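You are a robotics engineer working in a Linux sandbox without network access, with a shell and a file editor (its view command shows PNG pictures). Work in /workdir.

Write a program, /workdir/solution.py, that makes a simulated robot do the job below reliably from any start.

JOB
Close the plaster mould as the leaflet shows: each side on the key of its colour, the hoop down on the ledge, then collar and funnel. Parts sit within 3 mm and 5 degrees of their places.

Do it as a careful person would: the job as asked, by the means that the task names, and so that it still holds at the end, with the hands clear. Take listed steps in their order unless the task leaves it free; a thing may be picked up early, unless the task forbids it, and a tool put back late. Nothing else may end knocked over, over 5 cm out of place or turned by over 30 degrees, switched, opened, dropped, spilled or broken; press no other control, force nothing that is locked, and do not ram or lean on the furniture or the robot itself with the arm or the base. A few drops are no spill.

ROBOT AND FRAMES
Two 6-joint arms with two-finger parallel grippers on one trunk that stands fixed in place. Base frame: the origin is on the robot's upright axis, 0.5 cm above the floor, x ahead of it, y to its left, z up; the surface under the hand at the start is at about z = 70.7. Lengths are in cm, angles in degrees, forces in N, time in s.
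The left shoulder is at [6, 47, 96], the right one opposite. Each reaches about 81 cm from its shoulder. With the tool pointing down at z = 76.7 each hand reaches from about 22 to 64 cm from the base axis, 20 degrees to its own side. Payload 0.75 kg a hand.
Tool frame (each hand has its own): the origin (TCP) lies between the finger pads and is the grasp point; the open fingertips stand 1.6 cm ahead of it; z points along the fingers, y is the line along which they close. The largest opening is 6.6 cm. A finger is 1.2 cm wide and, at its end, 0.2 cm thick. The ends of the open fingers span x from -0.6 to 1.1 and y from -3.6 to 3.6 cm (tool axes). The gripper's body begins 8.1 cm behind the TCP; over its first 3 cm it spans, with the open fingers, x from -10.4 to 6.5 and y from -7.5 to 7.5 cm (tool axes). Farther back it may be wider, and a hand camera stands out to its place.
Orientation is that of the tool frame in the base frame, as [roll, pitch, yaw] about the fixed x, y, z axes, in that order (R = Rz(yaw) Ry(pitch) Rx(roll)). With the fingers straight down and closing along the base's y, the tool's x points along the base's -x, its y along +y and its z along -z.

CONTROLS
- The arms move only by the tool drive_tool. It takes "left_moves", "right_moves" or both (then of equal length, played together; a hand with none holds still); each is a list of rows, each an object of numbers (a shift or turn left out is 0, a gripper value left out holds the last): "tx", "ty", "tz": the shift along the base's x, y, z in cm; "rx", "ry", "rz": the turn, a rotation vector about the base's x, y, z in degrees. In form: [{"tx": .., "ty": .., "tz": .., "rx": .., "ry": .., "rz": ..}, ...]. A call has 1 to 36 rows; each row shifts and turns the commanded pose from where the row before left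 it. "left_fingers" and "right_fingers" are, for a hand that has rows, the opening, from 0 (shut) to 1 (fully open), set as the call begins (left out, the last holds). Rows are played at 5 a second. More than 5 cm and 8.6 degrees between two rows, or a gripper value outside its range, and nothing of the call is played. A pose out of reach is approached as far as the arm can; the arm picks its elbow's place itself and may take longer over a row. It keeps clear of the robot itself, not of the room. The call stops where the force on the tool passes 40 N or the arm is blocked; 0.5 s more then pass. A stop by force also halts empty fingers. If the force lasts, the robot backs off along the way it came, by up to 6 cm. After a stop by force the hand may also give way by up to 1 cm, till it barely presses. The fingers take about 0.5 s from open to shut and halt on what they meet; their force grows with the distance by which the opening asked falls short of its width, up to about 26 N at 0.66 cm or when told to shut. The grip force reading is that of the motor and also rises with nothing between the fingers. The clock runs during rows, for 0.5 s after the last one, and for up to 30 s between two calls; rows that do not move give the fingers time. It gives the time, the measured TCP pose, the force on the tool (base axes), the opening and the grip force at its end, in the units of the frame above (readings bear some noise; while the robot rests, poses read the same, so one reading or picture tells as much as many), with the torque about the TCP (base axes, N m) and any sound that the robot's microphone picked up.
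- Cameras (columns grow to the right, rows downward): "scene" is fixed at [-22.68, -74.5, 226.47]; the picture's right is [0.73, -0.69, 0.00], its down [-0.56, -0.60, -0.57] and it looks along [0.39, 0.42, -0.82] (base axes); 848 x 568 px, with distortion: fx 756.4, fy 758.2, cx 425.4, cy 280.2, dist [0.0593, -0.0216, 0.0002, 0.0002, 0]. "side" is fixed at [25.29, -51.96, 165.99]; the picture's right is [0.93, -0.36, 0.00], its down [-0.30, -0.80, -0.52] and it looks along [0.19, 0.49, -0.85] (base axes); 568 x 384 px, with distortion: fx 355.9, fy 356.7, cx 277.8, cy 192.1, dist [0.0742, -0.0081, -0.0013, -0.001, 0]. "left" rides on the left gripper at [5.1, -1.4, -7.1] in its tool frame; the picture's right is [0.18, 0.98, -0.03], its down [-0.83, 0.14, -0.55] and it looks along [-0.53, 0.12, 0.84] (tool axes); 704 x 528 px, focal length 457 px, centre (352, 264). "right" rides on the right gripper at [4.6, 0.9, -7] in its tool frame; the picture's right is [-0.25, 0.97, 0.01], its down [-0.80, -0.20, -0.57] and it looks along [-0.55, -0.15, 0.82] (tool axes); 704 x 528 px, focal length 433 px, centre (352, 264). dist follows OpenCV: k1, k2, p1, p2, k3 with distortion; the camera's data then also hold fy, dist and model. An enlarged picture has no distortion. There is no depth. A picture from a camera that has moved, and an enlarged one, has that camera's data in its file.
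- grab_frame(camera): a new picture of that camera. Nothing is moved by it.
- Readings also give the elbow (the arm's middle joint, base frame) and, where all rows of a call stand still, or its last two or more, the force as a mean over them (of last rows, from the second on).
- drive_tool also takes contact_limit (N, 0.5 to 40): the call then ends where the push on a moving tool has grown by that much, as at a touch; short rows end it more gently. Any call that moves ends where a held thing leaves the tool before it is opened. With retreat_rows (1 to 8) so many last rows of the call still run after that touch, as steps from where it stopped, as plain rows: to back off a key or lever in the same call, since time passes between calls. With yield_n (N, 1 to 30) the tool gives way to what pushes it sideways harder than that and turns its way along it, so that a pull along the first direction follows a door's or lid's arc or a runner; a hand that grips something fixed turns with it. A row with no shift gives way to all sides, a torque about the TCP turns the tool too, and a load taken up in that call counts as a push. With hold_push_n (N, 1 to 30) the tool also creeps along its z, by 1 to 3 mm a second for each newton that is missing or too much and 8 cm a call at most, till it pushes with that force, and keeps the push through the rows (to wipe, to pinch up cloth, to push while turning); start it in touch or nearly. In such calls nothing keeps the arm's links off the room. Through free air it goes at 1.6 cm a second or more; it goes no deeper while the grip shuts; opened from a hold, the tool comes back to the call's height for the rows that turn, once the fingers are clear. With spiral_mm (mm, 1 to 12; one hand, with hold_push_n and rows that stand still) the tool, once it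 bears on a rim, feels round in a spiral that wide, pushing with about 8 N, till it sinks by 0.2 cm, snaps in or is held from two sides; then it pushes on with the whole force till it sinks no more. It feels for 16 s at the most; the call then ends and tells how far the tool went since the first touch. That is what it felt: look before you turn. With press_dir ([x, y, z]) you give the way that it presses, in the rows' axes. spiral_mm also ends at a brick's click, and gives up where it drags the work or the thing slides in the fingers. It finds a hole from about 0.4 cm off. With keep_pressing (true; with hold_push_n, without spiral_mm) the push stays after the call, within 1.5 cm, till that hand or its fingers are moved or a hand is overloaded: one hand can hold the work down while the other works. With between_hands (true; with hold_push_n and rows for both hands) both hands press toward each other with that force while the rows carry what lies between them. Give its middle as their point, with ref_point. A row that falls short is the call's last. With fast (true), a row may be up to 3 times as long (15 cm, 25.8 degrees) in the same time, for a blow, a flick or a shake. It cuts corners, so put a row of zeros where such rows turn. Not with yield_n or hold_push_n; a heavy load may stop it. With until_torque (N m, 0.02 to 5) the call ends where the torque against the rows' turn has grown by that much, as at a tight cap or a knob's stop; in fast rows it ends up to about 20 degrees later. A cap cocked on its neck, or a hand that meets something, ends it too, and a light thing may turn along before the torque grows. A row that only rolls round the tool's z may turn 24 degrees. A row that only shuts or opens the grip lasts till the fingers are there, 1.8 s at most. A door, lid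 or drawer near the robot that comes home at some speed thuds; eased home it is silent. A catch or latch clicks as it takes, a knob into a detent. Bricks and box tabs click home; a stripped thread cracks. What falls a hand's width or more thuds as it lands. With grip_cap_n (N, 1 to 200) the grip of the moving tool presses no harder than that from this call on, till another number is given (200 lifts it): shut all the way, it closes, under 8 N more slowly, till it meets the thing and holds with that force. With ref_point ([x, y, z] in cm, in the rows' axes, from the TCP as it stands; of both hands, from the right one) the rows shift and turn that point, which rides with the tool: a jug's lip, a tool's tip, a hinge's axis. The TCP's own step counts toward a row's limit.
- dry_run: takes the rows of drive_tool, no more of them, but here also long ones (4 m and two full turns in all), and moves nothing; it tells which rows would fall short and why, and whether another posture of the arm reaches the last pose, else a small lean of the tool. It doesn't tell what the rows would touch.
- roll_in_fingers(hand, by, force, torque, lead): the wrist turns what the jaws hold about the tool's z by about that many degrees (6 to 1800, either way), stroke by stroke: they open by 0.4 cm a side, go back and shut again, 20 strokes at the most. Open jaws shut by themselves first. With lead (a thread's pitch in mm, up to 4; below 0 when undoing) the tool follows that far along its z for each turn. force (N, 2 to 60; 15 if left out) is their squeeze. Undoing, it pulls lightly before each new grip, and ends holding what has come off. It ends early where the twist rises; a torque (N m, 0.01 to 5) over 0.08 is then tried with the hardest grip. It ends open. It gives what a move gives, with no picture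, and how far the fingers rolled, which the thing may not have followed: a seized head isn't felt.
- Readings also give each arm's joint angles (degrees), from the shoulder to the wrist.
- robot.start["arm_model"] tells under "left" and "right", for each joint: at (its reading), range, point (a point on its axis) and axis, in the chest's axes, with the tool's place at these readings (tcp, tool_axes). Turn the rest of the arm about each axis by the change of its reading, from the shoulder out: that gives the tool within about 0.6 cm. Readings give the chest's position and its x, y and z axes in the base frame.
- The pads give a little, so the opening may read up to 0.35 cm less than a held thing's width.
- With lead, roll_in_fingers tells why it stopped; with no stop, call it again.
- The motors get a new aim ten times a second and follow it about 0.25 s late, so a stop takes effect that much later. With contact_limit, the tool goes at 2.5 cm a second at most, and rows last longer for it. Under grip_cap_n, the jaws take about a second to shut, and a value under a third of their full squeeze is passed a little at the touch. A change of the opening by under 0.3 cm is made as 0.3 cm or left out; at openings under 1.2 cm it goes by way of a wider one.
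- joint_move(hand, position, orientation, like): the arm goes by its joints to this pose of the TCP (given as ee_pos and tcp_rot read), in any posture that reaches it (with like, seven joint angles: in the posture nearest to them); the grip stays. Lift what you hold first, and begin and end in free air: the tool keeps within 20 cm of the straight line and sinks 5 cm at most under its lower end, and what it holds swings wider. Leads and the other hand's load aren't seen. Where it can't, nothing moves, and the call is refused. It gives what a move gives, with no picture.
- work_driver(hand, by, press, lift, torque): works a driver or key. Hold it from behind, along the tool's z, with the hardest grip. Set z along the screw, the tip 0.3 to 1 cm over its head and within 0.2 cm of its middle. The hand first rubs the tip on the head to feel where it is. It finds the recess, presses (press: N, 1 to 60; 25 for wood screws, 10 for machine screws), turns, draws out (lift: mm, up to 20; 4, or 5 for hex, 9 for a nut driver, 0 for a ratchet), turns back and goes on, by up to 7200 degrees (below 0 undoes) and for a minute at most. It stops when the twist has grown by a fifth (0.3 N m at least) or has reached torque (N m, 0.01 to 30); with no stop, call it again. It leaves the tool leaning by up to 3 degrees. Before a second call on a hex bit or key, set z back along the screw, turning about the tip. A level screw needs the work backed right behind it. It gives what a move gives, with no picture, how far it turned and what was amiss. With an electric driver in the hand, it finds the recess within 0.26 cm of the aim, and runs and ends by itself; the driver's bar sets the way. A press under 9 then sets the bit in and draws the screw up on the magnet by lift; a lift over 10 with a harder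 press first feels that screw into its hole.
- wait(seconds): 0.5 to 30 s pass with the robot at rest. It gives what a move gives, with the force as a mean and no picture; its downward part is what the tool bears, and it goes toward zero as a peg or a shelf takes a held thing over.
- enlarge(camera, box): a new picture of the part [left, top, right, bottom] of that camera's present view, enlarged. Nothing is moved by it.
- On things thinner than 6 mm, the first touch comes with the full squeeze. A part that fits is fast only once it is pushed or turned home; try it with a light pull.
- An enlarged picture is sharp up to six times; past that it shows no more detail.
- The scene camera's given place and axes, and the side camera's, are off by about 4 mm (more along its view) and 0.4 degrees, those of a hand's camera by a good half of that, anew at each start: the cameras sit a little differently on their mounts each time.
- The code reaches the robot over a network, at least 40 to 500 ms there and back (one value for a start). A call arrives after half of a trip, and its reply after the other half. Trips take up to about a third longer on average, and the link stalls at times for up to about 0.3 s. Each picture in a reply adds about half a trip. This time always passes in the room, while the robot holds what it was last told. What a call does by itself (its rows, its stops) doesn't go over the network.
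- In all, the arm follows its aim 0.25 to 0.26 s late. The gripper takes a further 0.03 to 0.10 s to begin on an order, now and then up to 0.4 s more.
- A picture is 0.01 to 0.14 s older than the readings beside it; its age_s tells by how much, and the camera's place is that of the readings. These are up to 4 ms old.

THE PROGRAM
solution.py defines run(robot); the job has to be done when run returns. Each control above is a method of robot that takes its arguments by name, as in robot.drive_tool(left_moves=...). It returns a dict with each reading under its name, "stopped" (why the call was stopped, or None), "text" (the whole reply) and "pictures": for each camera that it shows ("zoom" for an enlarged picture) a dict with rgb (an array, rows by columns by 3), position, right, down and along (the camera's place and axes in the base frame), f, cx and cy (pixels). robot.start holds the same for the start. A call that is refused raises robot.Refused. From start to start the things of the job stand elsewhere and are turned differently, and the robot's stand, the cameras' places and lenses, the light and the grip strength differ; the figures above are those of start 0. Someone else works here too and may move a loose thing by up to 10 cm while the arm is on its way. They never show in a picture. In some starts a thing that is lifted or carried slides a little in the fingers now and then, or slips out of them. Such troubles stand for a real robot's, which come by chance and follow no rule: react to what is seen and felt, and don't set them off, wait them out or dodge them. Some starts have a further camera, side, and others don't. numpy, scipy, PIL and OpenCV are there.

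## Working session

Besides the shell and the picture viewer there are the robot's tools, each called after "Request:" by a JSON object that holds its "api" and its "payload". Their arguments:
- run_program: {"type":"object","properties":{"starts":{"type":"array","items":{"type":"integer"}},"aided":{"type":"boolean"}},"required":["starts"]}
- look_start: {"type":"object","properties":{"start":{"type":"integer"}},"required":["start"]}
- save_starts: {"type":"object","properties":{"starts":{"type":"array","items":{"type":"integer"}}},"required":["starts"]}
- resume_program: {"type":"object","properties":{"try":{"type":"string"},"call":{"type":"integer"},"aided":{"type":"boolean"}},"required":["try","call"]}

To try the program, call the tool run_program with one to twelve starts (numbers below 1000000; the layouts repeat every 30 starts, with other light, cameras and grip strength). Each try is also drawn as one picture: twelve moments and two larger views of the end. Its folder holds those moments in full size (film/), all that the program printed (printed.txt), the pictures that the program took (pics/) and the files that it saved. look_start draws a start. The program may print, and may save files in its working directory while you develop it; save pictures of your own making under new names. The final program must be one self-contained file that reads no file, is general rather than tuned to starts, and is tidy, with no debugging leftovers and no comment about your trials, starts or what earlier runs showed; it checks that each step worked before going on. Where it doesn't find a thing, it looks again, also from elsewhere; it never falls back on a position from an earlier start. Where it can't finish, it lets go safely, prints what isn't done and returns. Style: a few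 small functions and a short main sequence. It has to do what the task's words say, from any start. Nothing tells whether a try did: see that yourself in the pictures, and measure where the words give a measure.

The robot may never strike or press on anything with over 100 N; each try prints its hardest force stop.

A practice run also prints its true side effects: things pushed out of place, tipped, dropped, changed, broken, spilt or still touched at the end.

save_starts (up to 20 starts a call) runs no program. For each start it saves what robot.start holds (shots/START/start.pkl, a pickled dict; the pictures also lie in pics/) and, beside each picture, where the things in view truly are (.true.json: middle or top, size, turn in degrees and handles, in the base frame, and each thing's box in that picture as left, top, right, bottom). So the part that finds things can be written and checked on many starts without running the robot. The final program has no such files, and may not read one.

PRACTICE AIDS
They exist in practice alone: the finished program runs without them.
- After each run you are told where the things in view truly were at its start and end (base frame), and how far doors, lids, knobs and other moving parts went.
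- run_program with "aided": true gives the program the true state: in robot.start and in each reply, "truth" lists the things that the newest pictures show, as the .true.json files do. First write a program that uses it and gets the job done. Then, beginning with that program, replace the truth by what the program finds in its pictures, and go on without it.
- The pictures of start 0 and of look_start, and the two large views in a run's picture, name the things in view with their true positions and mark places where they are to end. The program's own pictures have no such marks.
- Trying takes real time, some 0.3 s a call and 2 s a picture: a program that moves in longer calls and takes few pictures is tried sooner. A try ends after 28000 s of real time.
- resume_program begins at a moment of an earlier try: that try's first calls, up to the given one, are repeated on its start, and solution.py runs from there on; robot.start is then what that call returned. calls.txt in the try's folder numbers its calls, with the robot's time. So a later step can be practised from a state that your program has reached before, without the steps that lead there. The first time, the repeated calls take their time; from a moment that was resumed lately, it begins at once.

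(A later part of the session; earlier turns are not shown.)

View /workdir/runs/022_start216/film.png

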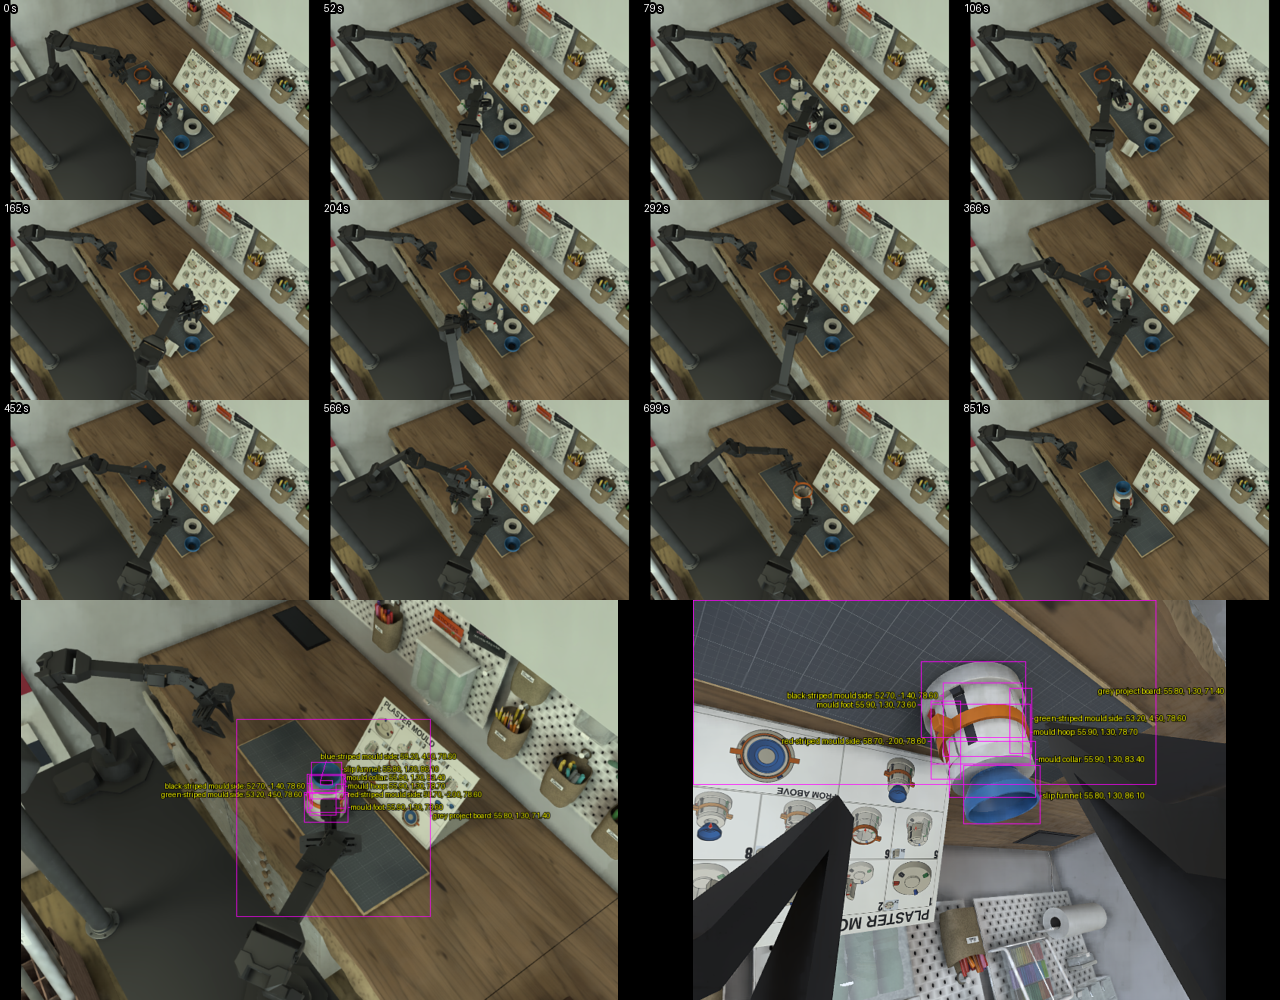

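```bash
cd /workdir; sed -n 58,76p runs/022_start216/log.txt | cut -c1-170; awk '$1>=227 && $1<=262' runs/022_start216/moves.txt | cut -c1-200
```

```text
[211 347s]  look blue risile 0.72/1.8 chg (0.00 -0.00 -0.00|0.0 0.1 -0.1) seat (0.00 0.07 -0.00|0.1 0.1 0.2) 
[211 347s] PLAN green left seat 5.4 L21 C6 b-30 z6.9 w2.27 cam-
[216 356s]  look green sirile 0.87/2.5 chg (-0.01 -0.00 0.00|-0.1 0.0 0.1) 
[221 361s]  look green sirile 0.84/2.4 chg (-0.00 0.00 0.00|0.0 0.0 0.0) 
[223 366s]  grip 2.14 23.5
[227 368s]  look green sirile 0.83/2.1 chg (0.02 0.08 0.08|0.4 0.9 0.3) 
[227 368s] PLAN green left seat 2.3 L21 C5 b-31 z6.7 w2.32 cam-
[231 377s]  look green riscle 0.76/2.0 chg (-0.27 0.08 0.03|-1.5 3.5 0.8) seat (1.92 0.13 2.21|-1.1 3.3 0.6) 
[241 388s]  look green riscle 0.80/1.8 chg (0.04 -0.16 -0.00|0.4 0.4 -0.1) seat (0.14 -0.22 1.40|0.1 1.4 -0.5) 
[251 402s]  look green riscle 0.82/1.8 chg (0.01 -0.09 -0.11|-0.1 -0.0 0.1) seat (-0.05 -0.02 1.37|-0.4 2.0 -0.2) 
[261 413s]  look green riscle 0.80/1.8 chg (0.09 -0.01 -0.16|-0.1 -0.0 0.1) seat (0.16 -0.06 0.98|-0.4 1.5 -0.5) 
[265 417s]  look green riscle 0.82/1.8 chg (-0.07 0.09 0.15|0.6 -0.0 -0.2) seat (-0.34 0.13 0.58|0.4 2.3 -0.9) 
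[275 429s]  look green riscle 0.81/1.8 chg (0.06 -0.05 -0.05|0.1 -0.0 0.1) seat (0.15 -0.15 1.14|-0.3 1.6 -0.9) 
[285 442s]  look green riscle 0.81/1.9 chg (0.01 0.02 -0.06|0.1 0.1 -0.0) seat (0.01 -0.05 1.59|-0.2 2.4 -0.3) 
[295 456s]  look green riscle 0.80/1.9 chg (-0.05 -0.03 0.09|0.7 -0.1 -0.1) seat (-0.12 -0.14 1.68|0.4 2.2 -0.4) 
[305 470s]  look green riscle 0.81/1.8 chg (0.02 0.08 -0.07|-0.1 0.0 0.1) seat (0.06 0.01 1.43|-0.4 2.1 -0.4) 
[309 473s]  look green riscle 0.80/1.8 chg (0.06 0.02 0.08|0.9 -0.6 -0.2) seat (-0.33 0.08 0.57|0.5 2.1 -1.3) 
[319 486s]  look green riscle 0.80/1.8 chg (0.00 -0.04 -0.05|0.1 0.0 0.1) seat (0.15 -0.28 1.26|0.2 1.2 -0.3) 
[325 497s] SETBACK close_mould something holds the left hand back
228 l [-44.  52.  50.  16.  66. -66.] miss [-0.08 -0.46  0.34  0.43 -0.01 -0.38] [0.   0.07 0.32] (2.5,) {} [1.1, -1.0, 0.3]
232 l [-43.  55.  42.  13.  73. -62.] miss [ 0.15 -0.08  0.13  0.12 -0.19  0.17] [0.14 0.13 0.03] (1.2, False) {} [-9.7, 8.0, -1.5]
233 l [-43.  63.  30.  13.  76. -61.] miss [ 0.    0.32 -0.39  0.04  0.2  -0.19] [ 0.01  0.01 -0.14] (1.2, False) {} [-0.9, 0.5, 0.6]
234 l [-43.  63.  30.  13.  76. -61.] miss [ 0.    0.32 -0.39  0.04  0.3  -0.19] [-0.01  0.04 -0.14] (1.2, False) {} [-2.0, 0.3, -1.4]
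235 l [-43.  63.  30.  13.  76. -61.] miss [ 0.    0.12 -0.59 -0.26  0.1  -0.29] [ 0.05 -0.16  0.19] (1.2, False) {} [-6.2, 6.7, -1.6]
236 l [-43.  63.  30.  13.  76. -61.] miss [ 0.   -0.28  0.51  0.04 -0.4  -0.29] [ 0.01 -0.    0.03] (1.2, False) {} [-11.2, 8.8, -1.9]
237 l [-43.  63.  30.  13.  76. -61.] miss [ 0.   -0.38  0.81 -0.06 -0.6  -0.29] [-0.02 -0.02 -0.03] (1.2, False) {} [2.1, -3.1, -3.7]
238 l [-43.  63.  30.  13.  76. -61.] miss [ 0.   -0.38  0.91 -0.06 -0.8  -0.29] [-0.   -0.04 -0.07] (1.2, False) {} [5.6, -5.1, -3.7]
242 l [-44.  63.  31.  13.  76. -62.] miss [ 0.1   0.52 -0.5  -0.08  0.45  0.18] [ 0.    0.13 -0.31] (1.2, False) {} [12.5, -11.6, -3.4]
243 l [-44.  63.  31.  13.  76. -62.] miss [ 0.1   0.22  1.2  -0.28 -1.25  0.28] [-0.04  0.03 -0.89] (1.2, False) {} [-5.9, 5.6, -3.2]
244 l [-44.  63.  31.  13.  76. -62.] miss [ 0.    0.02 -0.    0.02  0.25 -0.02] [-0.06  0.07 -0.03] (1.2, False) {} [11.5, -10.4, -2.9]
245 l [-44.  63.  31.  13.  76. -62.] miss [ 0.    0.42 -0.6  -0.08  0.25  0.08] [ 0.02 -0.04 -0.13] (1.2, False) {} [8.8, -7.7, -3.3]
246 l [-44.  63.  31.  13.  76. -62.] miss [-0.1  -0.18 -0.1   0.02 -0.15  0.18] [ 0.02 -0.17  0.27] (1.2, False) {} [-10.0, 9.9, -1.7]
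247 l [-44.  63.  31.  13.  76. -62.] miss [ 0.2  -0.08  1.4   0.02 -0.65  0.18] [-0.05  0.35 -0.69] (1.2, False) {} [10.0, -10.8, -2.9]
248 l [-44.  63.  31.  13.  76. -62.] miss [ 0.1  -0.18  0.6  -0.08 -0.45  0.28] [ 0.03  0.08 -0.13] (1.2, False) {} [12.2, -10.9, -3.6]
252 l [-44.  62.  31.  13.  76. -62.] miss [-0.2   0.62 -1.4   0.04  1.08 -0.02] [-0.11 -0.15  0.07] (1.2, False) {} [12.7, -11.5, -3.1]
253 l [-44.  62.  31.  13.  76. -62.] miss [-0.1   0.32 -1.1  -0.06  0.18 -0.02] [ 0.11 -0.28  0.27] (1.2, False) {} [-10.2, 10.0, -1.9]
254 l [-44.  62.  31.  13.  76. -62.] miss [-0.    0.32 -0.9  -0.06  0.38 -0.02] [ 0.08 -0.1   0.14] (1.2, False) {} [-6.1, 6.7, -1.5]
255 l [-44.  62.  31.  13.  76. -62.] miss [-0.   -0.28  0.6  -0.16 -0.22 -0.12] [-0.1   0.02 -0.05] (1.2, False) {} [-10.7, 10.6, -0.7]
256 l [-44.  62.  31.  13.  76. -62.] miss [-0.    0.02  0.3   0.04 -0.22 -0.22] [-0.02  0.03 -0.19] (1.2, False) {} [12.4, -11.4, -2.6]
257 l [-44.  62.  31.  13.  76. -62.] miss [-0.    0.32 -0.4  -0.06  0.18 -0.22] [-0.   -0.02 -0.14] (1.2, False) {} [12.6, -11.3, -2.5]
258 l [-44.  62.  31.  13.  76. -62.] miss [-0.   -0.78  1.2  -0.06 -0.92 -0.32] [ 0.01 -0.06  0.2 ] (1.2, False) {} [-10.4, 9.7, -0.6]
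262 l [-44.  64.  30.  13.  75. -62.] miss [ 0.03  0.2   0.58  0.11 -0.39 -0.35] [-0.05  0.13 -0.54] (0.5, True) {} [11.0, -9.9, -0.6]
```

```bash
cd /workdir; cat src/e_rig.py
```

```text
# ---------------------------------------------------------------- moving and looking

class Lag:
    """Learns how far an arm's joints stay behind their aim: a sag, and friction against the way they move."""
    SCATTER = np.array([0.12, 0.2, 0.33, 0.2, 0.22, 0.25])
    DEAD_BAND = np.array([0.06, 0.08, 0.1, 0.2, 0.15, 0.3]) * DEG

    def __init__(self):
        self.x = np.array([[0, -1.5, -0.6, 0, -0.05, 0], [0.24, 0.84, 0.38, 0.1, 0.08, 0.3]]).T
        self.P = np.tile(np.diag([0.2, 0.08]) ** 2, (6, 1, 1))

    def terms(self, q):
        """Sag and friction at these joint angles; the shoulder's grow with the reach."""
        lever = norm((at(links("left", q)[2], (0, 0, -12)) - shoulder("left"))[:2]) / 55 - 1
        return (self.x + np.outer(np.arange(6) == 1, (-2.2, 0.6)) * lever).T * DEG

    def aims(self, path, reading, aim):
        """Aims that take up the slack and make the joints follow the path, and how each is dragged at its end."""
        sag, friction = self.terms(reading)
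        drag, aims = np.clip((aim - reading - sag) / friction, -1, 1), []
        steps = np.diff(np.vstack([reading, path]), axis=0)
        for q, step in zip([reading, *path], [steps[0], *steps]):
            sag, friction = self.terms(q)
            drag = np.clip(drag + step / (0.04 * DEG), -1, 1)
            aims.append(q + sag + friction * drag)
        wanted = path[-1] - reading
        if len(path) == 1:
            aims[-1] = np.where((aims[-1] - aim - 0.6 * wanted) * wanted < 0, aim + 0.6 * wanted, aims[-1])
        moving = np.abs(path - reading).max(0) > self.DEAD_BAND
        return np.where(moving, aims, aim), drag * moving

    def learn(self, aim, reading, drag, travel):
        sag, friction = self.terms(reading)
        surprise = np.clip((aim - reading - sag - friction * drag) / DEG, -1, 1)
        self.P += np.diag([0.04 + 0.2 * min(travel, 1), 0.01 + 0.03 * min(travel, 1)]) ** 2
        for j in np.flatnonzero(np.abs(drag) > 0.9):
            row = np.array([1, drag[j]])
            gain = self.P[j] @ row / (row @ self.P[j] @ row + self.SCATTER[j] ** 2)
            self.x[j] += gain * surprise[j]
            self.P[j] -= np.outer(gain, row @ self.P[j])
        self.x[:, 1] = self.x[:, 1].clip(0.05, 1.6)


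def rows_along(poses, step):
    """Rows for drive_tool that follow the poses in steps of at most that length, easing in and out."""
    twists = np.array([twist_between(A, B, A[:3, 3]) for A, B in zip(poses, poses[1:])])
    lengths = np.maximum(norm(twists[:, :3], axis=1) / step, norm(twists[:, 3:], axis=1) / (8 * DEG)) + 1e-6
    total, count = lengths.sum(), int(lengths.sum()) + 2
    pace = np.minimum(1, 0.5 * np.minimum(np.arange(1, count + 1), np.arange(count, 0, -1)))
    stations = np.interp(np.cumsum(pace)[:-1] / pace.sum() * total, np.r_[0, np.cumsum(lengths)], np.arange(len(poses)))
    stops = [poses[0], *(nudge(twists[int(s)] * (s % 1), poses[int(s), :3, 3]) @ poses[int(s)] for s in stations), poses[-1]]
    return [dict(zip(("tx", "ty", "tz", "rx", "ry", "rz"), (twist_between(A, B, A[:3, 3]) / spread(1, 1)).tolist()))
            for A, B in zip(stops, stops[1:])]


class Rig:
    """The robot, together with what is known of the world."""

    def __init__(self, robot):
        self.robot, self.world = robot, World()
        self.note(robot.start)
        self.aim, self.lag = dict.fromkeys(HANDS), {hand: Lag() for hand in HANDS}
        pictures = robot.start["pictures"]
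        self.white = {camera: white_of(picture["rgb"], np.full(3, 190.0)) for camera, picture in pictures.items()}
        self.lenses = {camera: View(camera, picture, self.world.postures, self.white[camera])
                       for camera, picture in pictures.items()}

    def note(self, reply):
        """Take in the readings; an arm's errors drift as it moves."""
        postures = {}
        for hand in HANDS:
            q = np.delete(reply[hand + "_joint angles"], 2) * JOINT_SENSE[hand] * DEG
            postures[hand] = Posture(q, reply[hand + "_finger_gap"])
            travel = norm(q - self.world.postures.get(hand, postures[hand]).q)
            self.world.loosen(hand, np.r_[0.08 * JOINT_ERROR, spread(0.03, 0)] * np.sqrt(min(travel, 1)))
        self.world.postures = postures

    def swing(self, hand, T):
        """Go to a pose in free air by the joints, after which the arm's aim is known exactly."""
        angles = Rotation.from_matrix(T[:3, :3]).as_euler("xyz", degrees=True)
        like = np.insert(joints_for(hand, T) * JOINT_SENSE[hand] / DEG, 2, 0)
        self.note(self.robot.joint_move(hand=hand, position=T[:3, 3].tolist(), orientation=angles.tolist(),
                                        like=like.tolist()))
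        self.aim[hand] = joints_for(hand, T)

    def follow(self, hand, path, step=3.0, touching=False):
        """Make the joint readings follow a path."""
        start, lag = self.world.postures[hand].q, self.lag[hand]
        aims, drag = lag.aims(path, start, self.aim[hand])
        rows = rows_along(links(hand, np.vstack([self.aim[hand], aims]))[2], step) + [{}]
        for first in range(0, len(rows), 36):
            reply = self.robot.drive_tool(**{hand + "_moves": rows[first:first + 36]})
            self.note(reply)
            reading = self.world.postures[hand].q
            if reply["stopped"] or "out of reach" in reply["text"]:
                self.aim[hand] = reading if reply["stopped"] else reading + lag.terms(reading)[0]
                raise Setback(f"the {hand} arm didn't get there: {reply['stopped'] or 'out of reach'}")
        self.aim[hand] = aims[-1]
        if not touching:
            lag.learn(aims[-1], reading, drag, norm(path[-1] - start))

    def glide(self, hand, T, step=1.2, touching=False):
        """Move the tool straight to a pose."""
        self.follow(hand, reach_for(self.world, hand, straight(self.world.tool(hand), T)[1:]), step, touching)

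    def settle(self, hand, T, within):
        """Move the tool straight to a pose and correct until the readings say that it is there; height matters less."""
        held = self.world.held_by(hand)
        for attempt in range(7):
            self.glide(hand, T)
            miss = twist_between(self.world.tool(hand), T, self.world.middle(held) if held else T[:3, 3])
            off = max(norm(miss[:2]), 0.4 * abs(miss[2]), 7 * norm(miss[3:]))
            if off < within * (1 + 0.1 * attempt):
                break
            if attempt > 1 and off > 0.8:
                raise Setback(f"something holds the {hand} hand back")

    def travel(self, hand, T):
        """Bring the tool to a pose by a free way."""
        goal = reach_for(self.world, hand, T[None])[0]
        self.follow(hand, route(self.world, hand, goal), 2.5 if self.world.held_by(hand) else 4)

    def fingers(self, hand, gap):
        opening = float(np.clip(gap / FULL_GAP, 0, 1))
        self.note(self.robot.drive_tool(**{hand + "_moves": [{}] * 3, hand + "_fingers": opening}))

    def frame(self, camera, points):
        """The box around some points in a camera's picture."""
        lens = self.lenses[camera]
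        lens.postures = self.world.postures
        seen = local(self.world.camera(lens), points)
        uv, border = lens.pixels(seen), 3 * lens.f / max(seen[:, 2].mean(), 1) + 6
        corners = np.r_[(uv.min(0) - border).clip(0, lens.size - 60), (uv.max(0) + border).clip(60, lens.size)]
        return corners.astype(int).tolist()

    def view(self, camera, points=None):
        """An undistorted picture of some points, or of all that the camera sees."""
        corners = [0, 0, *self.lenses[camera].size.tolist()] if points is None else self.frame(camera, points)
        picture = self.robot.enlarge(camera=camera, box=corners)["pictures"]["zoom"]
        self.white[camera] = white_of(picture["rgb"], self.white[camera])
        return View(camera, picture, self.world.postures, self.white[camera])

    def views_of(self, names, hand=None):
        """Pictures of some parts from the cameras that show them best, and from the hand at work."""
        world, worth = self.world, {}
        for camera, lens in self.lenses.items():
            lens.postures = world.postures
            counts = [len(world.outline(lens, name)) for name in names]
            if camera != hand and counts[0] > 30:
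                sharpness = lens.f / norm(world.camera(lens)[:3, 3] - world.middle(names[0]))
                worth[camera] = (counts[0] + np.mean(counts)) * np.sqrt(sharpness)
        points = np.vstack([apply(world.pose_of(name), SHAPES[name].skin * world.scale) for name in names])
        chosen = sorted(worth, key=worth.get, reverse=True)[:2 if hand else 3]
        return [self.view(camera, points) for camera in chosen] + ([self.view(hand)] if hand else [])


def usable(world, views):
    """The views whose cameras are known well enough, after correcting them by the known parts."""
    good = []
    for view in sorted(views, key=lambda v: -rate(world, [v], next(iter(world.anchors)))[1]):
        prior = world.x.copy()
        if align(world, view):
            good.append(view)
            if (world.x != prior).any():
                world.fit([view], prior)
    return good


def catch_up(world, views, name, doubt):
    """Follow a part that may have moved by that much."""
    score, T = refine(world, views, name, world.pose_of(name)[None], doubt)
    if score > rate(world, views, name)[0] + 0.04:
        world.put(name, T, spread(0.2, 3), world.holders[name])
    world.loosen(name, spread(0.05, 0.7))


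def astray(world, views, name):
    """Whether the part can't lie at its pose, or some view ought to show it there and none does."""
    if name in covered(world):
        return False
    if not world.holders[name] and not rests(world, name, world.pose_of(name)):
        return True
    sights = [rate(world, [view], name) for view in views]
    in_mould = name != "foot" and seated(world, name, 0.5, 6)
    least_evidence, least_score = (0.45, 0.36) if in_mould else (0.3, 0.44)
    return any(evidence > least_evidence for _, evidence in sights) and all(score < least_score for score, _ in sights)


def recheck(world, views):
    """Follow the parts that have shifted, and forget those that are gone from their places."""
    for name in world.anchors:
        world.loosen(name, spread(0.05, 0.3))
    world.fit(views)
    for name in list(world.anchors):
        if name not in covered(world) and rate(world, views, name)[1] > 0.6:
            catch_up(world, views, name, spread(0.5, 5))
    if "hoop" in world.anchors and rate(world, views, "hoop")[1] > 0.6:
        T = best_spins(world, views, "hoop", world.pose_of("hoop"))[0]
        if abs(T[:3, 0] @ world.pose_of("hoop")[:3, 1]) > np.sin(7 * DEG):
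            world.put("hoop", T, spread(0.2, 4))
    for name in [name for name in world.anchors if astray(world, views, name)]:
        world.forget(name)


def in_fingers(world, name):
    """Whether a part that should be held lies between the fingertips."""
    hand = world.holders[name]
    tips = apply(world.tool(hand), box((0, 0.7), (0,), (0, 0.8, 1.5)))
    between = SHAPES[name].distance(local(world.pose_of(name), tips) / world.scale).min() < 0.35
    return between and (name == "funnel" or world.postures[hand].gap > 0.2)


def look(rig, name, hand, doubt, beside=()):
    """Measure a part that may be off by that much, together with those beside it."""
    world = rig.world
    views = usable(world, rig.views_of([name, *beside], hand))
    catch_up(world, views, name, doubt)
    for other in beside:
        world.loosen(other, spread(0.02, 0.05) if other in ("foot", *covered(world)) else spread(0.04, 0.4))
    world.fit(views)
    for other in (name, *beside):
        if astray(world, views, other):
            catch_up(world, views, other, spread(1.2, 15))
            world.fit(views)
        if astray(world, views, other):
            raise Setback(f"the {other} part isn't where it was expected")
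    if world.holders[name] and not in_fingers(world, name):
        raise Setback(f"the {name} part isn't in the fingers")


# ---------------------------------------------------------------- surveying

def gaze(point, wrist, camera_side, ahead):
    """A tool pose with the wrist at a place and a point in view of the hand's camera."""
    z = unit(np.subtract(point, wrist))
    y = unit(np.cross(z, camera_side))
    T = shift(*wrist)
    T[:3, :3] = np.c_[np.cross(y, z), y, z]
    return T @ rot(Y, ahead * DEG) @ shift(z=HAND_LENGTH)


def lookout(world, hand, index):
    """Poses high over the table from which a hand's camera sees its half."""
    (x, y, z), s = world.board[:3, 3], SIGN[hand]
    forward, outward, camera_side = ((-4, 12, (0, s, 0)), (-5, 24, (-0.3, s, 0)), (-12, 14, (-1, 0.6 * s, 0)),
                                     (8, 28, (-1, s, 0)), (-6, 38, (-1, 0, 0)))[index]
    return gaze((x + forward, y + outward * s, z), (x - 14, y / 2 + 32 * s, 130), camera_side, 22)


def home(world, hand):
    """Where a hand waits and watches the mould."""
    x, y, z = world.board[:3, 3]
    return gaze((x, y, z + 6), (x - 25, y / 2 + 34 * SIGN[hand], 118), (0, 0, -1), 15)


def go_home(rig, hand):
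    T = home(rig.world, hand)
    if norm(rig.world.postures[hand].q - rig.world.joints(hand, T)) > 0.15:
        rig.travel(hand, T)
    if rig.world.postures[hand].gap < FULL_GAP - 0.5:
        rig.fingers(hand, FULL_GAP)


def survey(rig):
    """Look over the table, from one place after another, until every part is found."""
    world, kept = rig.world, []
    for index in range(5):
        for hand in HANDS:
            if rig.aim[hand] is not None and world.leaflet is not None:
                rig.travel(hand, lookout(world, hand, index))
                rig.fingers(hand, FULL_GAP)
            rig.swing(hand, lookout(world, hand, index))
        area = apply(world.board, box((-52, 52), (-24, 24), (0, 8)))
        views = [rig.view(camera, None if camera in HANDS else area) for camera in rig.lenses]
        if world.leaflet is None and "foot" not in world.anchors:
            find_foot(world, views)
        if world.anchors:
            kept = kept[-5:] + usable(world, views)
        if kept and index > 0:
            if world.leaflet is None:
                world.board = world.pose_of("foot")
                find_leaflet(world, kept)
            recheck(world, kept)
            find_parts(world, kept, any_way_up=index > 1)
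            world.fit(kept)
            if len(world.anchors) == 1 + len(ORDER):
                return
    raise Setback("not every part was found")
```

```bash
cd /workdir; cat src/d_plan.py
```

```text
# ---------------------------------------------------------------- room to move

def surface_points(hull, step):
    """Points on the faces of a box."""
    low, high = hull.corners.min(0), hull.corners.max(0)
    points = box(*(np.linspace(a, b, int((b - a) / step) + 2) for a, b in zip(low, high)))
    return points[hull.distance(points) > -0.01]


def finger_points(heights, across, faces):
    """Points on the inner face (0) or the back (1) of the finger on the tool's +y side."""
    z, x0, x1, inner, back = np.array(FINGER_SECTIONS[::-1]).T
    return np.array([((1 - 0.2 * face) * np.interp(h, z, x0 + t * (x1 - x0)), np.interp(h, z, (inner, back)[face]), h)
                     for h in heights for t in np.linspace(0, 1, across) for face in faces])


PAD_POINTS = finger_points(np.arange(1.6, -4, -0.4), 4, (0,))
FINGER_POINTS = finger_points((1.6, 0.8, 0, -0.8, -1.6, -2.5, -3.7, -5, -7), 2, (0, 1))
PALM_POINTS = np.vstack([surface_points(hull, 4) for hull in PALM + [HAND_CAMERA]])
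HAND_BALLS = np.array([(0, 0, -20.5, 4.8), (0, 0, -15, 4.5), (-1, 5.5, -8.5, 3.6), (-1, -5.5, -8.5, 3.6),
                       (-8, 0, -12.3, 4.6), (5, 0, -8, 3), (0, 4, -4, 3.4), (0, -4, -4, 3.4), (0, 0, 0, 4)])
LEAST_ELBOW = 31 * DEG


def hand_points(gaps):
    """Points on the fingers, then on the rest of the hand, in the tool's frame, for each opening."""
    finger = FINGER_POINTS + np.multiply.outer(gaps, (0, 0.5, 0))[..., None, :]
    palm = np.broadcast_to(PALM_POINTS, np.shape(gaps) + PALM_POINTS.shape)
    return np.concatenate([finger, finger * (1, -1, 1), palm], axis=-2)


def clearance(world, points, but=None):
    """Distances, up to 5 cm, from points to the table and to all that is on it but the named part."""
    on_board = local(world.board, points)
    room = np.minimum(on_board[..., 2] + BOARD_THICKNESS, 5)
    low = on_board[..., 2] < 5
    room[low] = np.minimum(room[low], BOARD.distance(on_board[low]))
    far = on_board[..., 1] > 7
    if world.leaflet is not None:
        room[far] = np.minimum(room[far], LEAFLET.distance(local(world.leaflet, points[far])) - 0.5)
    for name in world.anchors.keys() - {but}:
        near = ((points - world.middle(name)) ** 2).sum(-1) < (SHAPES[name].radius + 5) ** 2
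        inside = local(world.pose_of(name), points[near]) / world.scale
        room[near] = np.minimum(room[near], SHAPES[name].distance(inside))
    return room


def body_room(hand, q):
    """How far the hand stays from the platform and the pedestals on which the arms stand."""
    x, y, z = np.moveaxis(apply(links(hand, q)[2], HAND_BALLS[:, :3]), -1, 0)
    r = np.hypot(x - shoulder("left")[0], np.abs(y) - shoulder("left")[1])
    beyond = np.maximum([(x - 17.5, z - 83.5), (r - 10.5, z - 89), (r - 7.5, z - 101)], 0)
    return (norm(beyond, axis=1) - HAND_BALLS[:, 3]).min((0, -1))


def strain(hand, q):
    """How awkward postures are; infinite out of reach."""
    slack = np.minimum(q - JOINT_LOW, JOINT_HIGH - q).min(-1) / DEG
    bend = (q[..., 2] - LEAST_ELBOW) / DEG
    reached = (slack > 0) & (bend > 0)
    room = np.zeros(reached.shape)
    room[reached] = body_room(hand, q[reached])
    cost = 2 * ramp(slack, 20, 0) ** 2 + 3 * ramp(bend, 18, 0) ** 2 + 5 * ramp(room, 4, 0.4) ** 2
    return np.where(room < 0.4, np.inf, cost)


def reach_for(world, hand, poses):
    """Joint angles for the poses; where one is out of reach, the tool leans toward the shoulder."""
    poses = poses.copy()
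    for _ in range(40):
        q = world.joints(hand, poses)
        short = q[:, 2] < LEAST_ELBOW - 3 * DEG
        if not short.any():
            break
        axes = unit(np.cross(poses[short, :3, 2], poses[short, :3, 3] - shoulder(hand)))
        poses[short, :3, :3] = pose((0, 0, 0), axes * 0.7 * DEG)[:, :3, :3] @ poses[short, :3, :3]
    return q.clip(JOINT_LOW - 4 * DEG, JOINT_HIGH + 3 * DEG)


def straight(A, B):
    """Poses on the straight way from A to B."""
    twist = twist_between(A, B, A[:3, 3])
    return nudge(np.linspace(0, 1, 2 + int(norm(twist[:3]) + 15 * norm(twist[3:])))[:, None] * twist, A[:3, 3]) @ A


def smooth(path):
    return np.abs(np.diff(path, axis=0)).max() < 20 * DEG


def rise(world, hand, q, height):
    """Joint angles that lift the tool from a posture; a wrist that can't follow stays as it is."""
    T = world.tool(hand, q)
    leg = np.vstack([q, reach_for(world, hand, straight(T, shift(z=max(height - T[2, 3], 0)) @ T)[1:])])
    if not smooth(leg):
        leg[:, 3:] = q[3:]
    return leg


def route(world, hand, goal):
    """Joint angles that go up, across and down to the goal, no higher than is needed to keep clear."""
    start, held = world.postures[hand], world.held_by(hand)
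    A, B = world.tool(hand), world.tool(hand, goal)
    body, other_arm = hand_points(start.gap), world.hulls(OTHER[hand], world.postures[OTHER[hand]])
    if held:
        body = np.vstack([body, apply(inv(A) @ world.pose_of(held), SHAPES[held].skin * world.scale)])

    def room(path):
        points = apply(world.tool(hand, path), body)
        gaps = [hull.distance(local(T, points)) for hull, T in other_arm]
        return np.minimum(np.min(gaps + [clearance(world, points, held)], axis=(0, 2)), body_room(hand, path))

    best = (-0.5, None)
    for height in min(A[2, 3], B[2, 3]) + np.arange(0, 32, 1.5):
        up, down = rise(world, hand, start.q, height), rise(world, hand, goal, height)
        spare = min(leg.min() - min(leg[0] - 0.25, 0.6) for leg in (room(up), room(down)))
        swing = np.linspace(up[-1], down[-1], 40)
        direct = world.tool(hand, swing)
        direct[:, :3, 3] = np.linspace(direct[0, :3, 3], direct[-1, :3, 3], 40)
        gone = np.linspace(0, norm(twist_between(direct[0], direct[-1], direct[0, :3, 3]) / spread(1, 10)), 40)
        for across in (reach_for(world, hand, direct), swing):
            path = np.vstack([up, across, down[::-1]])
            if smooth(path):
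                have = room(across)
                ends = np.maximum(have[[0, -1]] - 0.3, min(0.25 * gone[-1] - 1, 1.2))
                need = np.minimum(np.minimum(ends[0] + 0.1 * gone, ends[1] + 0.1 * gone[::-1]), 2.0)
                best = max(best, (min(spare, (have - need).min()), path), key=lambda option: option[0])
            if best[0] >= 0:
                return best[1]
    if best[1] is None:
        raise Setback(f"the {hand} arm has no free way")
    return best[1]


# ---------------------------------------------------------------- grips

Grips = namedtuple("Grips", "pose width opening cost")
FINGERS_DOWN = rot(Z, -90 * DEG) @ rot(Y, 180 * DEG)
FINGERTIP = shift(-0.36, 0, -1.6)
LEDGE_PRESS = 0.35  # the ledge is so shallow that the fingertips must rest on the side to catch it


def pinch(place, lean, cant=0):
    """The tool with its fingertips at a place, closing along its x, leaning toward its -y and canted toward its x."""
    return place @ rot(Y, cant * DEG) @ rot(X, lean * DEG) @ FINGERS_DOWN


def rim_pinches(radius, top, wall, depths, bearings=range(0, 360, 15), cants=(0,), extra=0, flipped=False):
    """(pose, cost, width) of pinches of a round wall from its rim; the first depth is the better."""
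    for bearing, depth, lean, cant in itertools.product(bearings, depths, range(-60, 61, 10), cants):
        for ahead in {round(lean / 90, 1), round(lean / 35, 1)}:
            place = rot(Z, bearing * DEG) @ shift(radius - 0.5 * depth * cant * DEG, ahead, top - depth)
            cost = extra + 0.6 * (depth < depths[0]) + (lean / 50) ** 2 + abs(cant) / 9
            yield rot(X, np.pi * flipped) @ pinch(place, lean, cant), cost, wall


def side_pinches():
    """A side is held by its top rim, by one of its ends, or between its ledge and its bottom."""
    for T, cost, wall in rim_pinches(4.5, SIDE_HEIGHT, 2.0, (2.2, 1.4), range(-36, 37, 9), (-6, 0, 6)):
        bearing = np.arctan2(T[1, 3], T[0, 3]) / DEG
        if abs(bearing) < 37:
            yield T, cost + (bearing / 40) ** 2, wall
    for end, height, lean, cant, depth in itertools.product((1, -1), (1.5, 4.5, 5.6, 6.7), range(30, 151, 10),
                                                            (0, 8, 16, 24), (0.2, 0.6, 1.1)):
        place = rot(Z, -end * 38 * DEG) @ shift(4.5, 0, height) @ rot(Z, -end * cant * DEG) @ shift(y=end * depth)
        yield pinch(place, end * lean), 3.6 - depth + cant / 10 + ((lean - 80) / 50) ** 2, 2.0 + 0.95 * (height < LEDGE)
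    for bearing, lean in itertools.product((-16, -8, 0, 8, 16), range(-45, 46, 15)):
        if abs(lean + bearing) < 35:
            place = rot(Z, bearing * DEG) @ shift(5.62 + 0.5 * abs(np.sin(lean * DEG)), 0, LEDGE / 2) @ rot(Y, 90 * DEG)
            yield pinch(place, lean), 5 + (lean / 10) ** 2 + abs(bearing) / 16, LEDGE


def pinches(name):
    if name == "side":
        return list(side_pinches())
    if name == "hoop":
        ears = [(pinch(rot(Z, bearing * DEG) @ shift(0, lean / 110 - 7.7, 0.35 + abs(lean) / 150), lean),
                 ((lean - 30) / 35) ** 2, 1.28) for bearing in (90, 270) for lean in range(-30, 76, 5)]
        return [*ears, *rim_pinches(5.82, 1.67, 0.47, (1.2,), extra=4)]
    if name == "collar":
        return [*rim_pinches(3.9, COLLAR_HEIGHT, 2.87, (1.4, 0.9)),
                *rim_pinches(3.9, 0, 2.87, (2.0,), extra=2, flipped=True)]
    return [*rim_pinches(4.35, FUNNEL_HEIGHT, 0.31, (1.1, 0.7), cants=(0, 20, 35)),
            *rim_pinches(2.15, 0, 0.21, (1.1,), extra=2, flipped=True)]


@lru_cache
def make_grips(name, scale):
    """Ways to hold a part, as tool poses in its frame, centred between where the two pads touch."""
    poses, costs, walls = map(np.array, zip(*pinches(name) * 2))
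    poses[:, :3, 3] *= scale
    poses = poses @ rot(Z, np.repeat([0, np.pi], len(poses) // 2)) @ FINGERTIP
    touches = []
    for side in (1, -1):
        travel = np.minimum(walls / 2 + 1.5, 2.6)
        for _ in range(8):
            pads = (PAD_POINTS + travel[:, None, None] * (0, 1, 0)) * (1, side, 1)
            travel -= SHAPES[name].distance(apply(poses, pads) / scale).min(1) * 0.9
        touches.append(travel)
    widths = touches[0] + touches[1]
    poses = poses @ pose(np.outer(touches[0] - touches[1], (0, 0.5, 0)) + np.outer(walls == LEDGE, (0, 0, LEDGE_PRESS)))
    excess = widths - scale * walls
    sound = (excess > -0.25) & (excess < 0.9)
    return Grips(poses[sound], widths[sound], widths[sound] + 1.8, (costs + 3 * np.maximum(excess, 0))[sound])


# ---------------------------------------------------------------- planning

Plan = namedtuple("Plan", "cost hand grip kind target")
MOUTH = {**dict.fromkeys(SIDES, 1.3), "hoop": 5.2, "collar": 1.1, "funnel": 1.8}
HOOP_PLAY = 2.5 * DEG


def seat(world, name):
    """Where a part belongs."""
    height = {"hoop": LEDGE, "collar": SIDE_HEIGHT - COLLAR_SPIGOT,
              "funnel": SIDE_HEIGHT - COLLAR_SPIGOT + COLLAR_HEIGHT - FUNNEL_SPOUT}.get(name, 0)
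    return world.pose_of("foot") @ shift(z=(SIDE_BASE + height) * world.scale) @ rot(Z, SEAT_BEARING.get(name, 0) * DEG)


def nearest_seat(world, name):
    """The part's seat, turned as near to how the part now stands as is allowed."""
    home_pose = seat(world, name)
    M = inv(home_pose) @ world.pose_of(name)
    turn = 0 if name in SIDES else np.arctan2(M[1, 0] - M[0, 1], M[0, 0] + M[1, 1])
    if name == "hoop":
        turn = np.clip(turn, *np.pi * round(turn / np.pi) + HOOP_PLAY * np.array([-1, 1]))
    return home_pose @ rot(Z, turn)


def offset_from(world, name, T):
    """How the part is shifted and turned from a pose, in that pose's axes."""
    return twist_between(np.eye(4), inv(T) @ world.pose_of(name), SHAPES[name].centre * world.scale)


def seated(world, name, distance=0.24, degrees=3.5):
    if not {"foot", name} <= world.anchors.keys():
        return False
    offset = offset_from(world, name, nearest_seat(world, name))
    return norm(offset[:3]) < distance and norm(offset[3:]) < degrees * DEG


def covered(world):
    """The parts that a later part holds in place."""
    tops = [i for i, name in enumerate(ORDER)
            if name not in SIDES and seated(world, name, 1.5, 12) and not world.holders[name]]
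    return ORDER[:max(tops, default=0)]


def seat_turns(name):
    """The ways in which a part may be turned in its seat, with their costs."""
    if name == "hoop":
        play = np.tile([0, -0.5, 0.5, -1, 1], 2)
        return rot(Z, np.repeat([0, np.pi], 5) + play * HOOP_PLAY), 3 * np.abs(play)
    turns = np.arange(0, 360, 360 if name in SIDES else 15) * DEG
    return rot(Z, turns), 0 * turns


def lead_in(world, name):
    """Where a part waits, seen from its seat, before it is lowered."""
    if name not in SIDES:
        return shift(z=MOUTH[name] * world.scale + 1.2)
    options = np.array([shift(out, 0, 2.5) for out in (2.2, 1.7, 1.2, 0.7)])
    room = clearance(world, apply(seat(world, name) @ options, SHAPES[name].skin * world.scale), name).min(1)
    return options[np.minimum(room, 1.3).argmax()]


def holding_costs(world, name, hand, grips, poses, lift):
    """What it costs to hold the part at each pose by each grip, with room to make the lift and to let go."""
    tools = poses[:, None] @ grips.pose
    q = world.joints(hand, tools)
    costs = strain(hand, q)
    for moved in (pose(lift) @ tools, tools @ shift(z=-3)):
        usable = np.isfinite(costs)
        costs[usable] = np.maximum(costs[usable], strain(hand, world.joints(hand, moved[usable])))
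    for i, row in enumerate(costs):
        usable = np.isfinite(row)
        if usable.any():
            room = clearance(world, apply(tools[i, usable], hand_points(grips.opening[usable])), name)
            shut = clearance(world, apply(tools[i, usable], hand_points(grips.width[usable])[:, :-len(PALM_POINTS)]), name)
            fingers = np.minimum(room[:, :shut.shape[1]], shut).min(1)
            palm = room[:, shut.shape[1]:].min(1)
            row[usable] += np.where((fingers < -0.1) | (palm < 0.4), np.inf, 2 * (ramp(fingers, 0.4, -0.1) + ramp(palm, 2, 0.4)))
    return costs + sum(2 * ramp(norm(q - postures[hand].q, axis=-1), 0.8, 0.2) for postures in world.mishaps)


def free_spots(world, name):
    """Upright poses on the board, or on the table before it, where there is room to set the part down."""
    shape, spots = SHAPES[name], []
    reach = {"hoop": 6.5, "collar": 4, "funnel": 3.5}.get(name, 5)
    places = apply(world.board, box(np.arange(-32, 33, 2.0), (reach - 12, 0, 12 - reach, -13.3 - reach), (0,)))
    for place in sorted(places, key=lambda p: max(norm(p - shoulder(hand)) for hand in HANDS)):
        crowded = any(norm((world.middle(other) - place)[:2]) < SHAPES[other].radius + shape.radius - 0.5
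                      for other in world.anchors.keys() - {name})
        if not crowded and local(world.board, place)[1] - reach > -24 and all(norm(place - p) > 7 for p in spots):
            spots.append(place)
    turns = rot(Z, np.arange(0, 360, 30) * DEG)
    return np.array([T for place in spots[:6] for T in resting(world, name, place, turns)]).reshape(-1, 4, 4)


def handover_poses(world, name):
    """Poses of the part in the air between the arms."""
    turns = np.array([rot(Z, a * DEG) @ rot(X, b * DEG) @ rot(Z, c * DEG) for a in (-45, 0, 45)
                      for b in (-70, -35, 35, 70) for c in range(0, 360, 30)])
    turns[:, :3, 3] = (40, 0, world.board[2, 3] + 21) - world.middle(name, turns)
    return turns


def hands_apart(grips, index, others):
    """The room between one hand at a grip and the other hand at each of some other grips."""
    points = apply(inv(grips.pose[index]) @ others.pose, hand_points(others.opening))
    gaps = [hull.distance(points - (0, side * grips.opening[index] / 2, 0)) for side, hull in FINGERS.items()]
    return np.min(gaps + [hull.distance(points) - 2 for hull in PALM + [HAND_CAMERA]], axis=(0, 2))


def some(grips, which):
    return Grips(*(field[which] for field in grips))


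class Planner:
    """Finds the cheapest chain of grips that brings a part to its seat, by way of the table or the other hand."""

    def __init__(self, world, name):
        self.world, self.name, self.grips = world, name, make_grips("side" if name in SIDES else name, round(world.scale, 2))
        self.detours = None

    def costs(self, hand, grips, poses, lift=(0, 0, 3)):
        return holding_costs(self.world, self.name, hand, grips, poses, lift)

    def to_seat(self, hand, grips):
        home_pose, (turns, costs) = seat(self.world, self.name), seat_turns(self.name)
        lift = home_pose[:3, :3] @ lead_in(self.world, self.name)[:3, 3]
        return "seat", home_pose @ turns, self.costs(hand, grips, home_pose @ turns, lift) + costs[:, None]

    def survey_detours(self):
        """For places on the table and in the air: what it costs to finish from there."""
        finish = {hand: self.to_seat(hand, self.grips)[2].min(0) + self.grips.cost for hand in HANDS}
        spots, air = free_spots(self.world, self.name), handover_poses(self.world, self.name)
        on_spot = {hand: self.costs(hand, self.grips, spots) for hand in HANDS}
        detour = np.where(local(self.world.board, self.world.middle(self.name, spots))[:, 1] < -12, 6, 4)
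        for _ in range(2):
            from_spot = detour + np.min([(on_spot[hand] + finish[hand]).min(1) for hand in HANDS], axis=0)
            for hand in HANDS:
                via = (on_spot[hand] + from_spot[:, None]).min(0, initial=np.inf) + self.grips.cost
                finish[hand] = np.minimum(finish[hand], via)
        takers = {hand: some(self.grips._replace(cost=finish[hand]), self.grips.cost < 1.6) for hand in HANDS}
        from_air = {hand: 7 + self.costs(hand, takers[hand], air) + takers[hand].cost for hand in HANDS}
        self.detours = spots, from_spot, air, takers, from_air

    def to_table(self, hand, grips):
        spots, from_spot = self.detours[:2]
        return "table", spots, self.costs(hand, grips, spots) + from_spot[:, None]

    def to_other_hand(self, hand, grips):
        air, takers, from_air = self.detours[2:]
        tried = thin(np.argsort(grips.cost), 100)
        costs = np.full((len(air), len(grips.cost)), np.inf)
        costs[:, tried] = self.costs(hand, some(grips, tried), air)
        for i in tried:
            costs[:, i] += (from_air[OTHER[hand]] + crowding(grips, i, takers[OTHER[hand]])).min(1)
        return "air", air, costs

    def cheapest(self, starts, way):
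        best = Plan(np.inf, None, None, None, None)
        for hand, grips in starts.items():
            kind, targets, costs = way(hand, grips)
            costs = costs + grips.cost
            if costs.min(initial=np.inf) < best.cost:
                target, grip = np.unravel_index(costs.argmin(), costs.shape)
                best = Plan(costs.min(), hand, some(grips, grip), kind, targets[target])
        return best

    def plan(self, starts):
        """The first leg of the best chain that begins with one of these grips, given for each hand."""
        best = self.cheapest(starts, self.to_seat)
        for way, worth in ((self.to_table, 6.5), (self.to_other_hand, 14)):
            if best.cost > worth:
                if self.detours is None:
                    self.survey_detours()
                best = min(best, self.cheapest(starts, way), key=lambda plan: plan.cost)
        if best.hand is None:
            raise Setback(f"no grip brings the {self.name} part to its place")
        return best

    def present_grip(self):
        hand = self.world.holders[self.name]
        gap = np.array([self.world.postures[hand].gap + 0.2])
        return Grips((inv(self.world.pose_of(self.name)) @ self.world.tool(hand))[None], gap, gap + 1, np.zeros(1))

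    def plan_taking(self):
        """How to take the part from where it lies, or from the hand that holds it."""
        giver, starts = self.world.holders[self.name], {}
        for hand in set(HANDS) - {giver}:
            costs = self.grips.cost + self.costs(hand, self.grips, self.world.pose_of(self.name)[None])[0]
            if giver:
                costs += crowding(self.present_grip(), 0, self.grips)
            starts[hand] = some(self.grips._replace(cost=costs), np.isfinite(costs))
        return self.plan(starts)

    def plan_carrying(self):
        """Where to bring the part, as it now sits in the hand."""
        return self.plan({self.world.holders[self.name]: self.present_grip()})


def crowding(grips, index, others):
    room = hands_apart(grips, index, others)
    return np.where(room < 0.8, np.inf, 2 * ramp(room, 2.5, 0.8))
```

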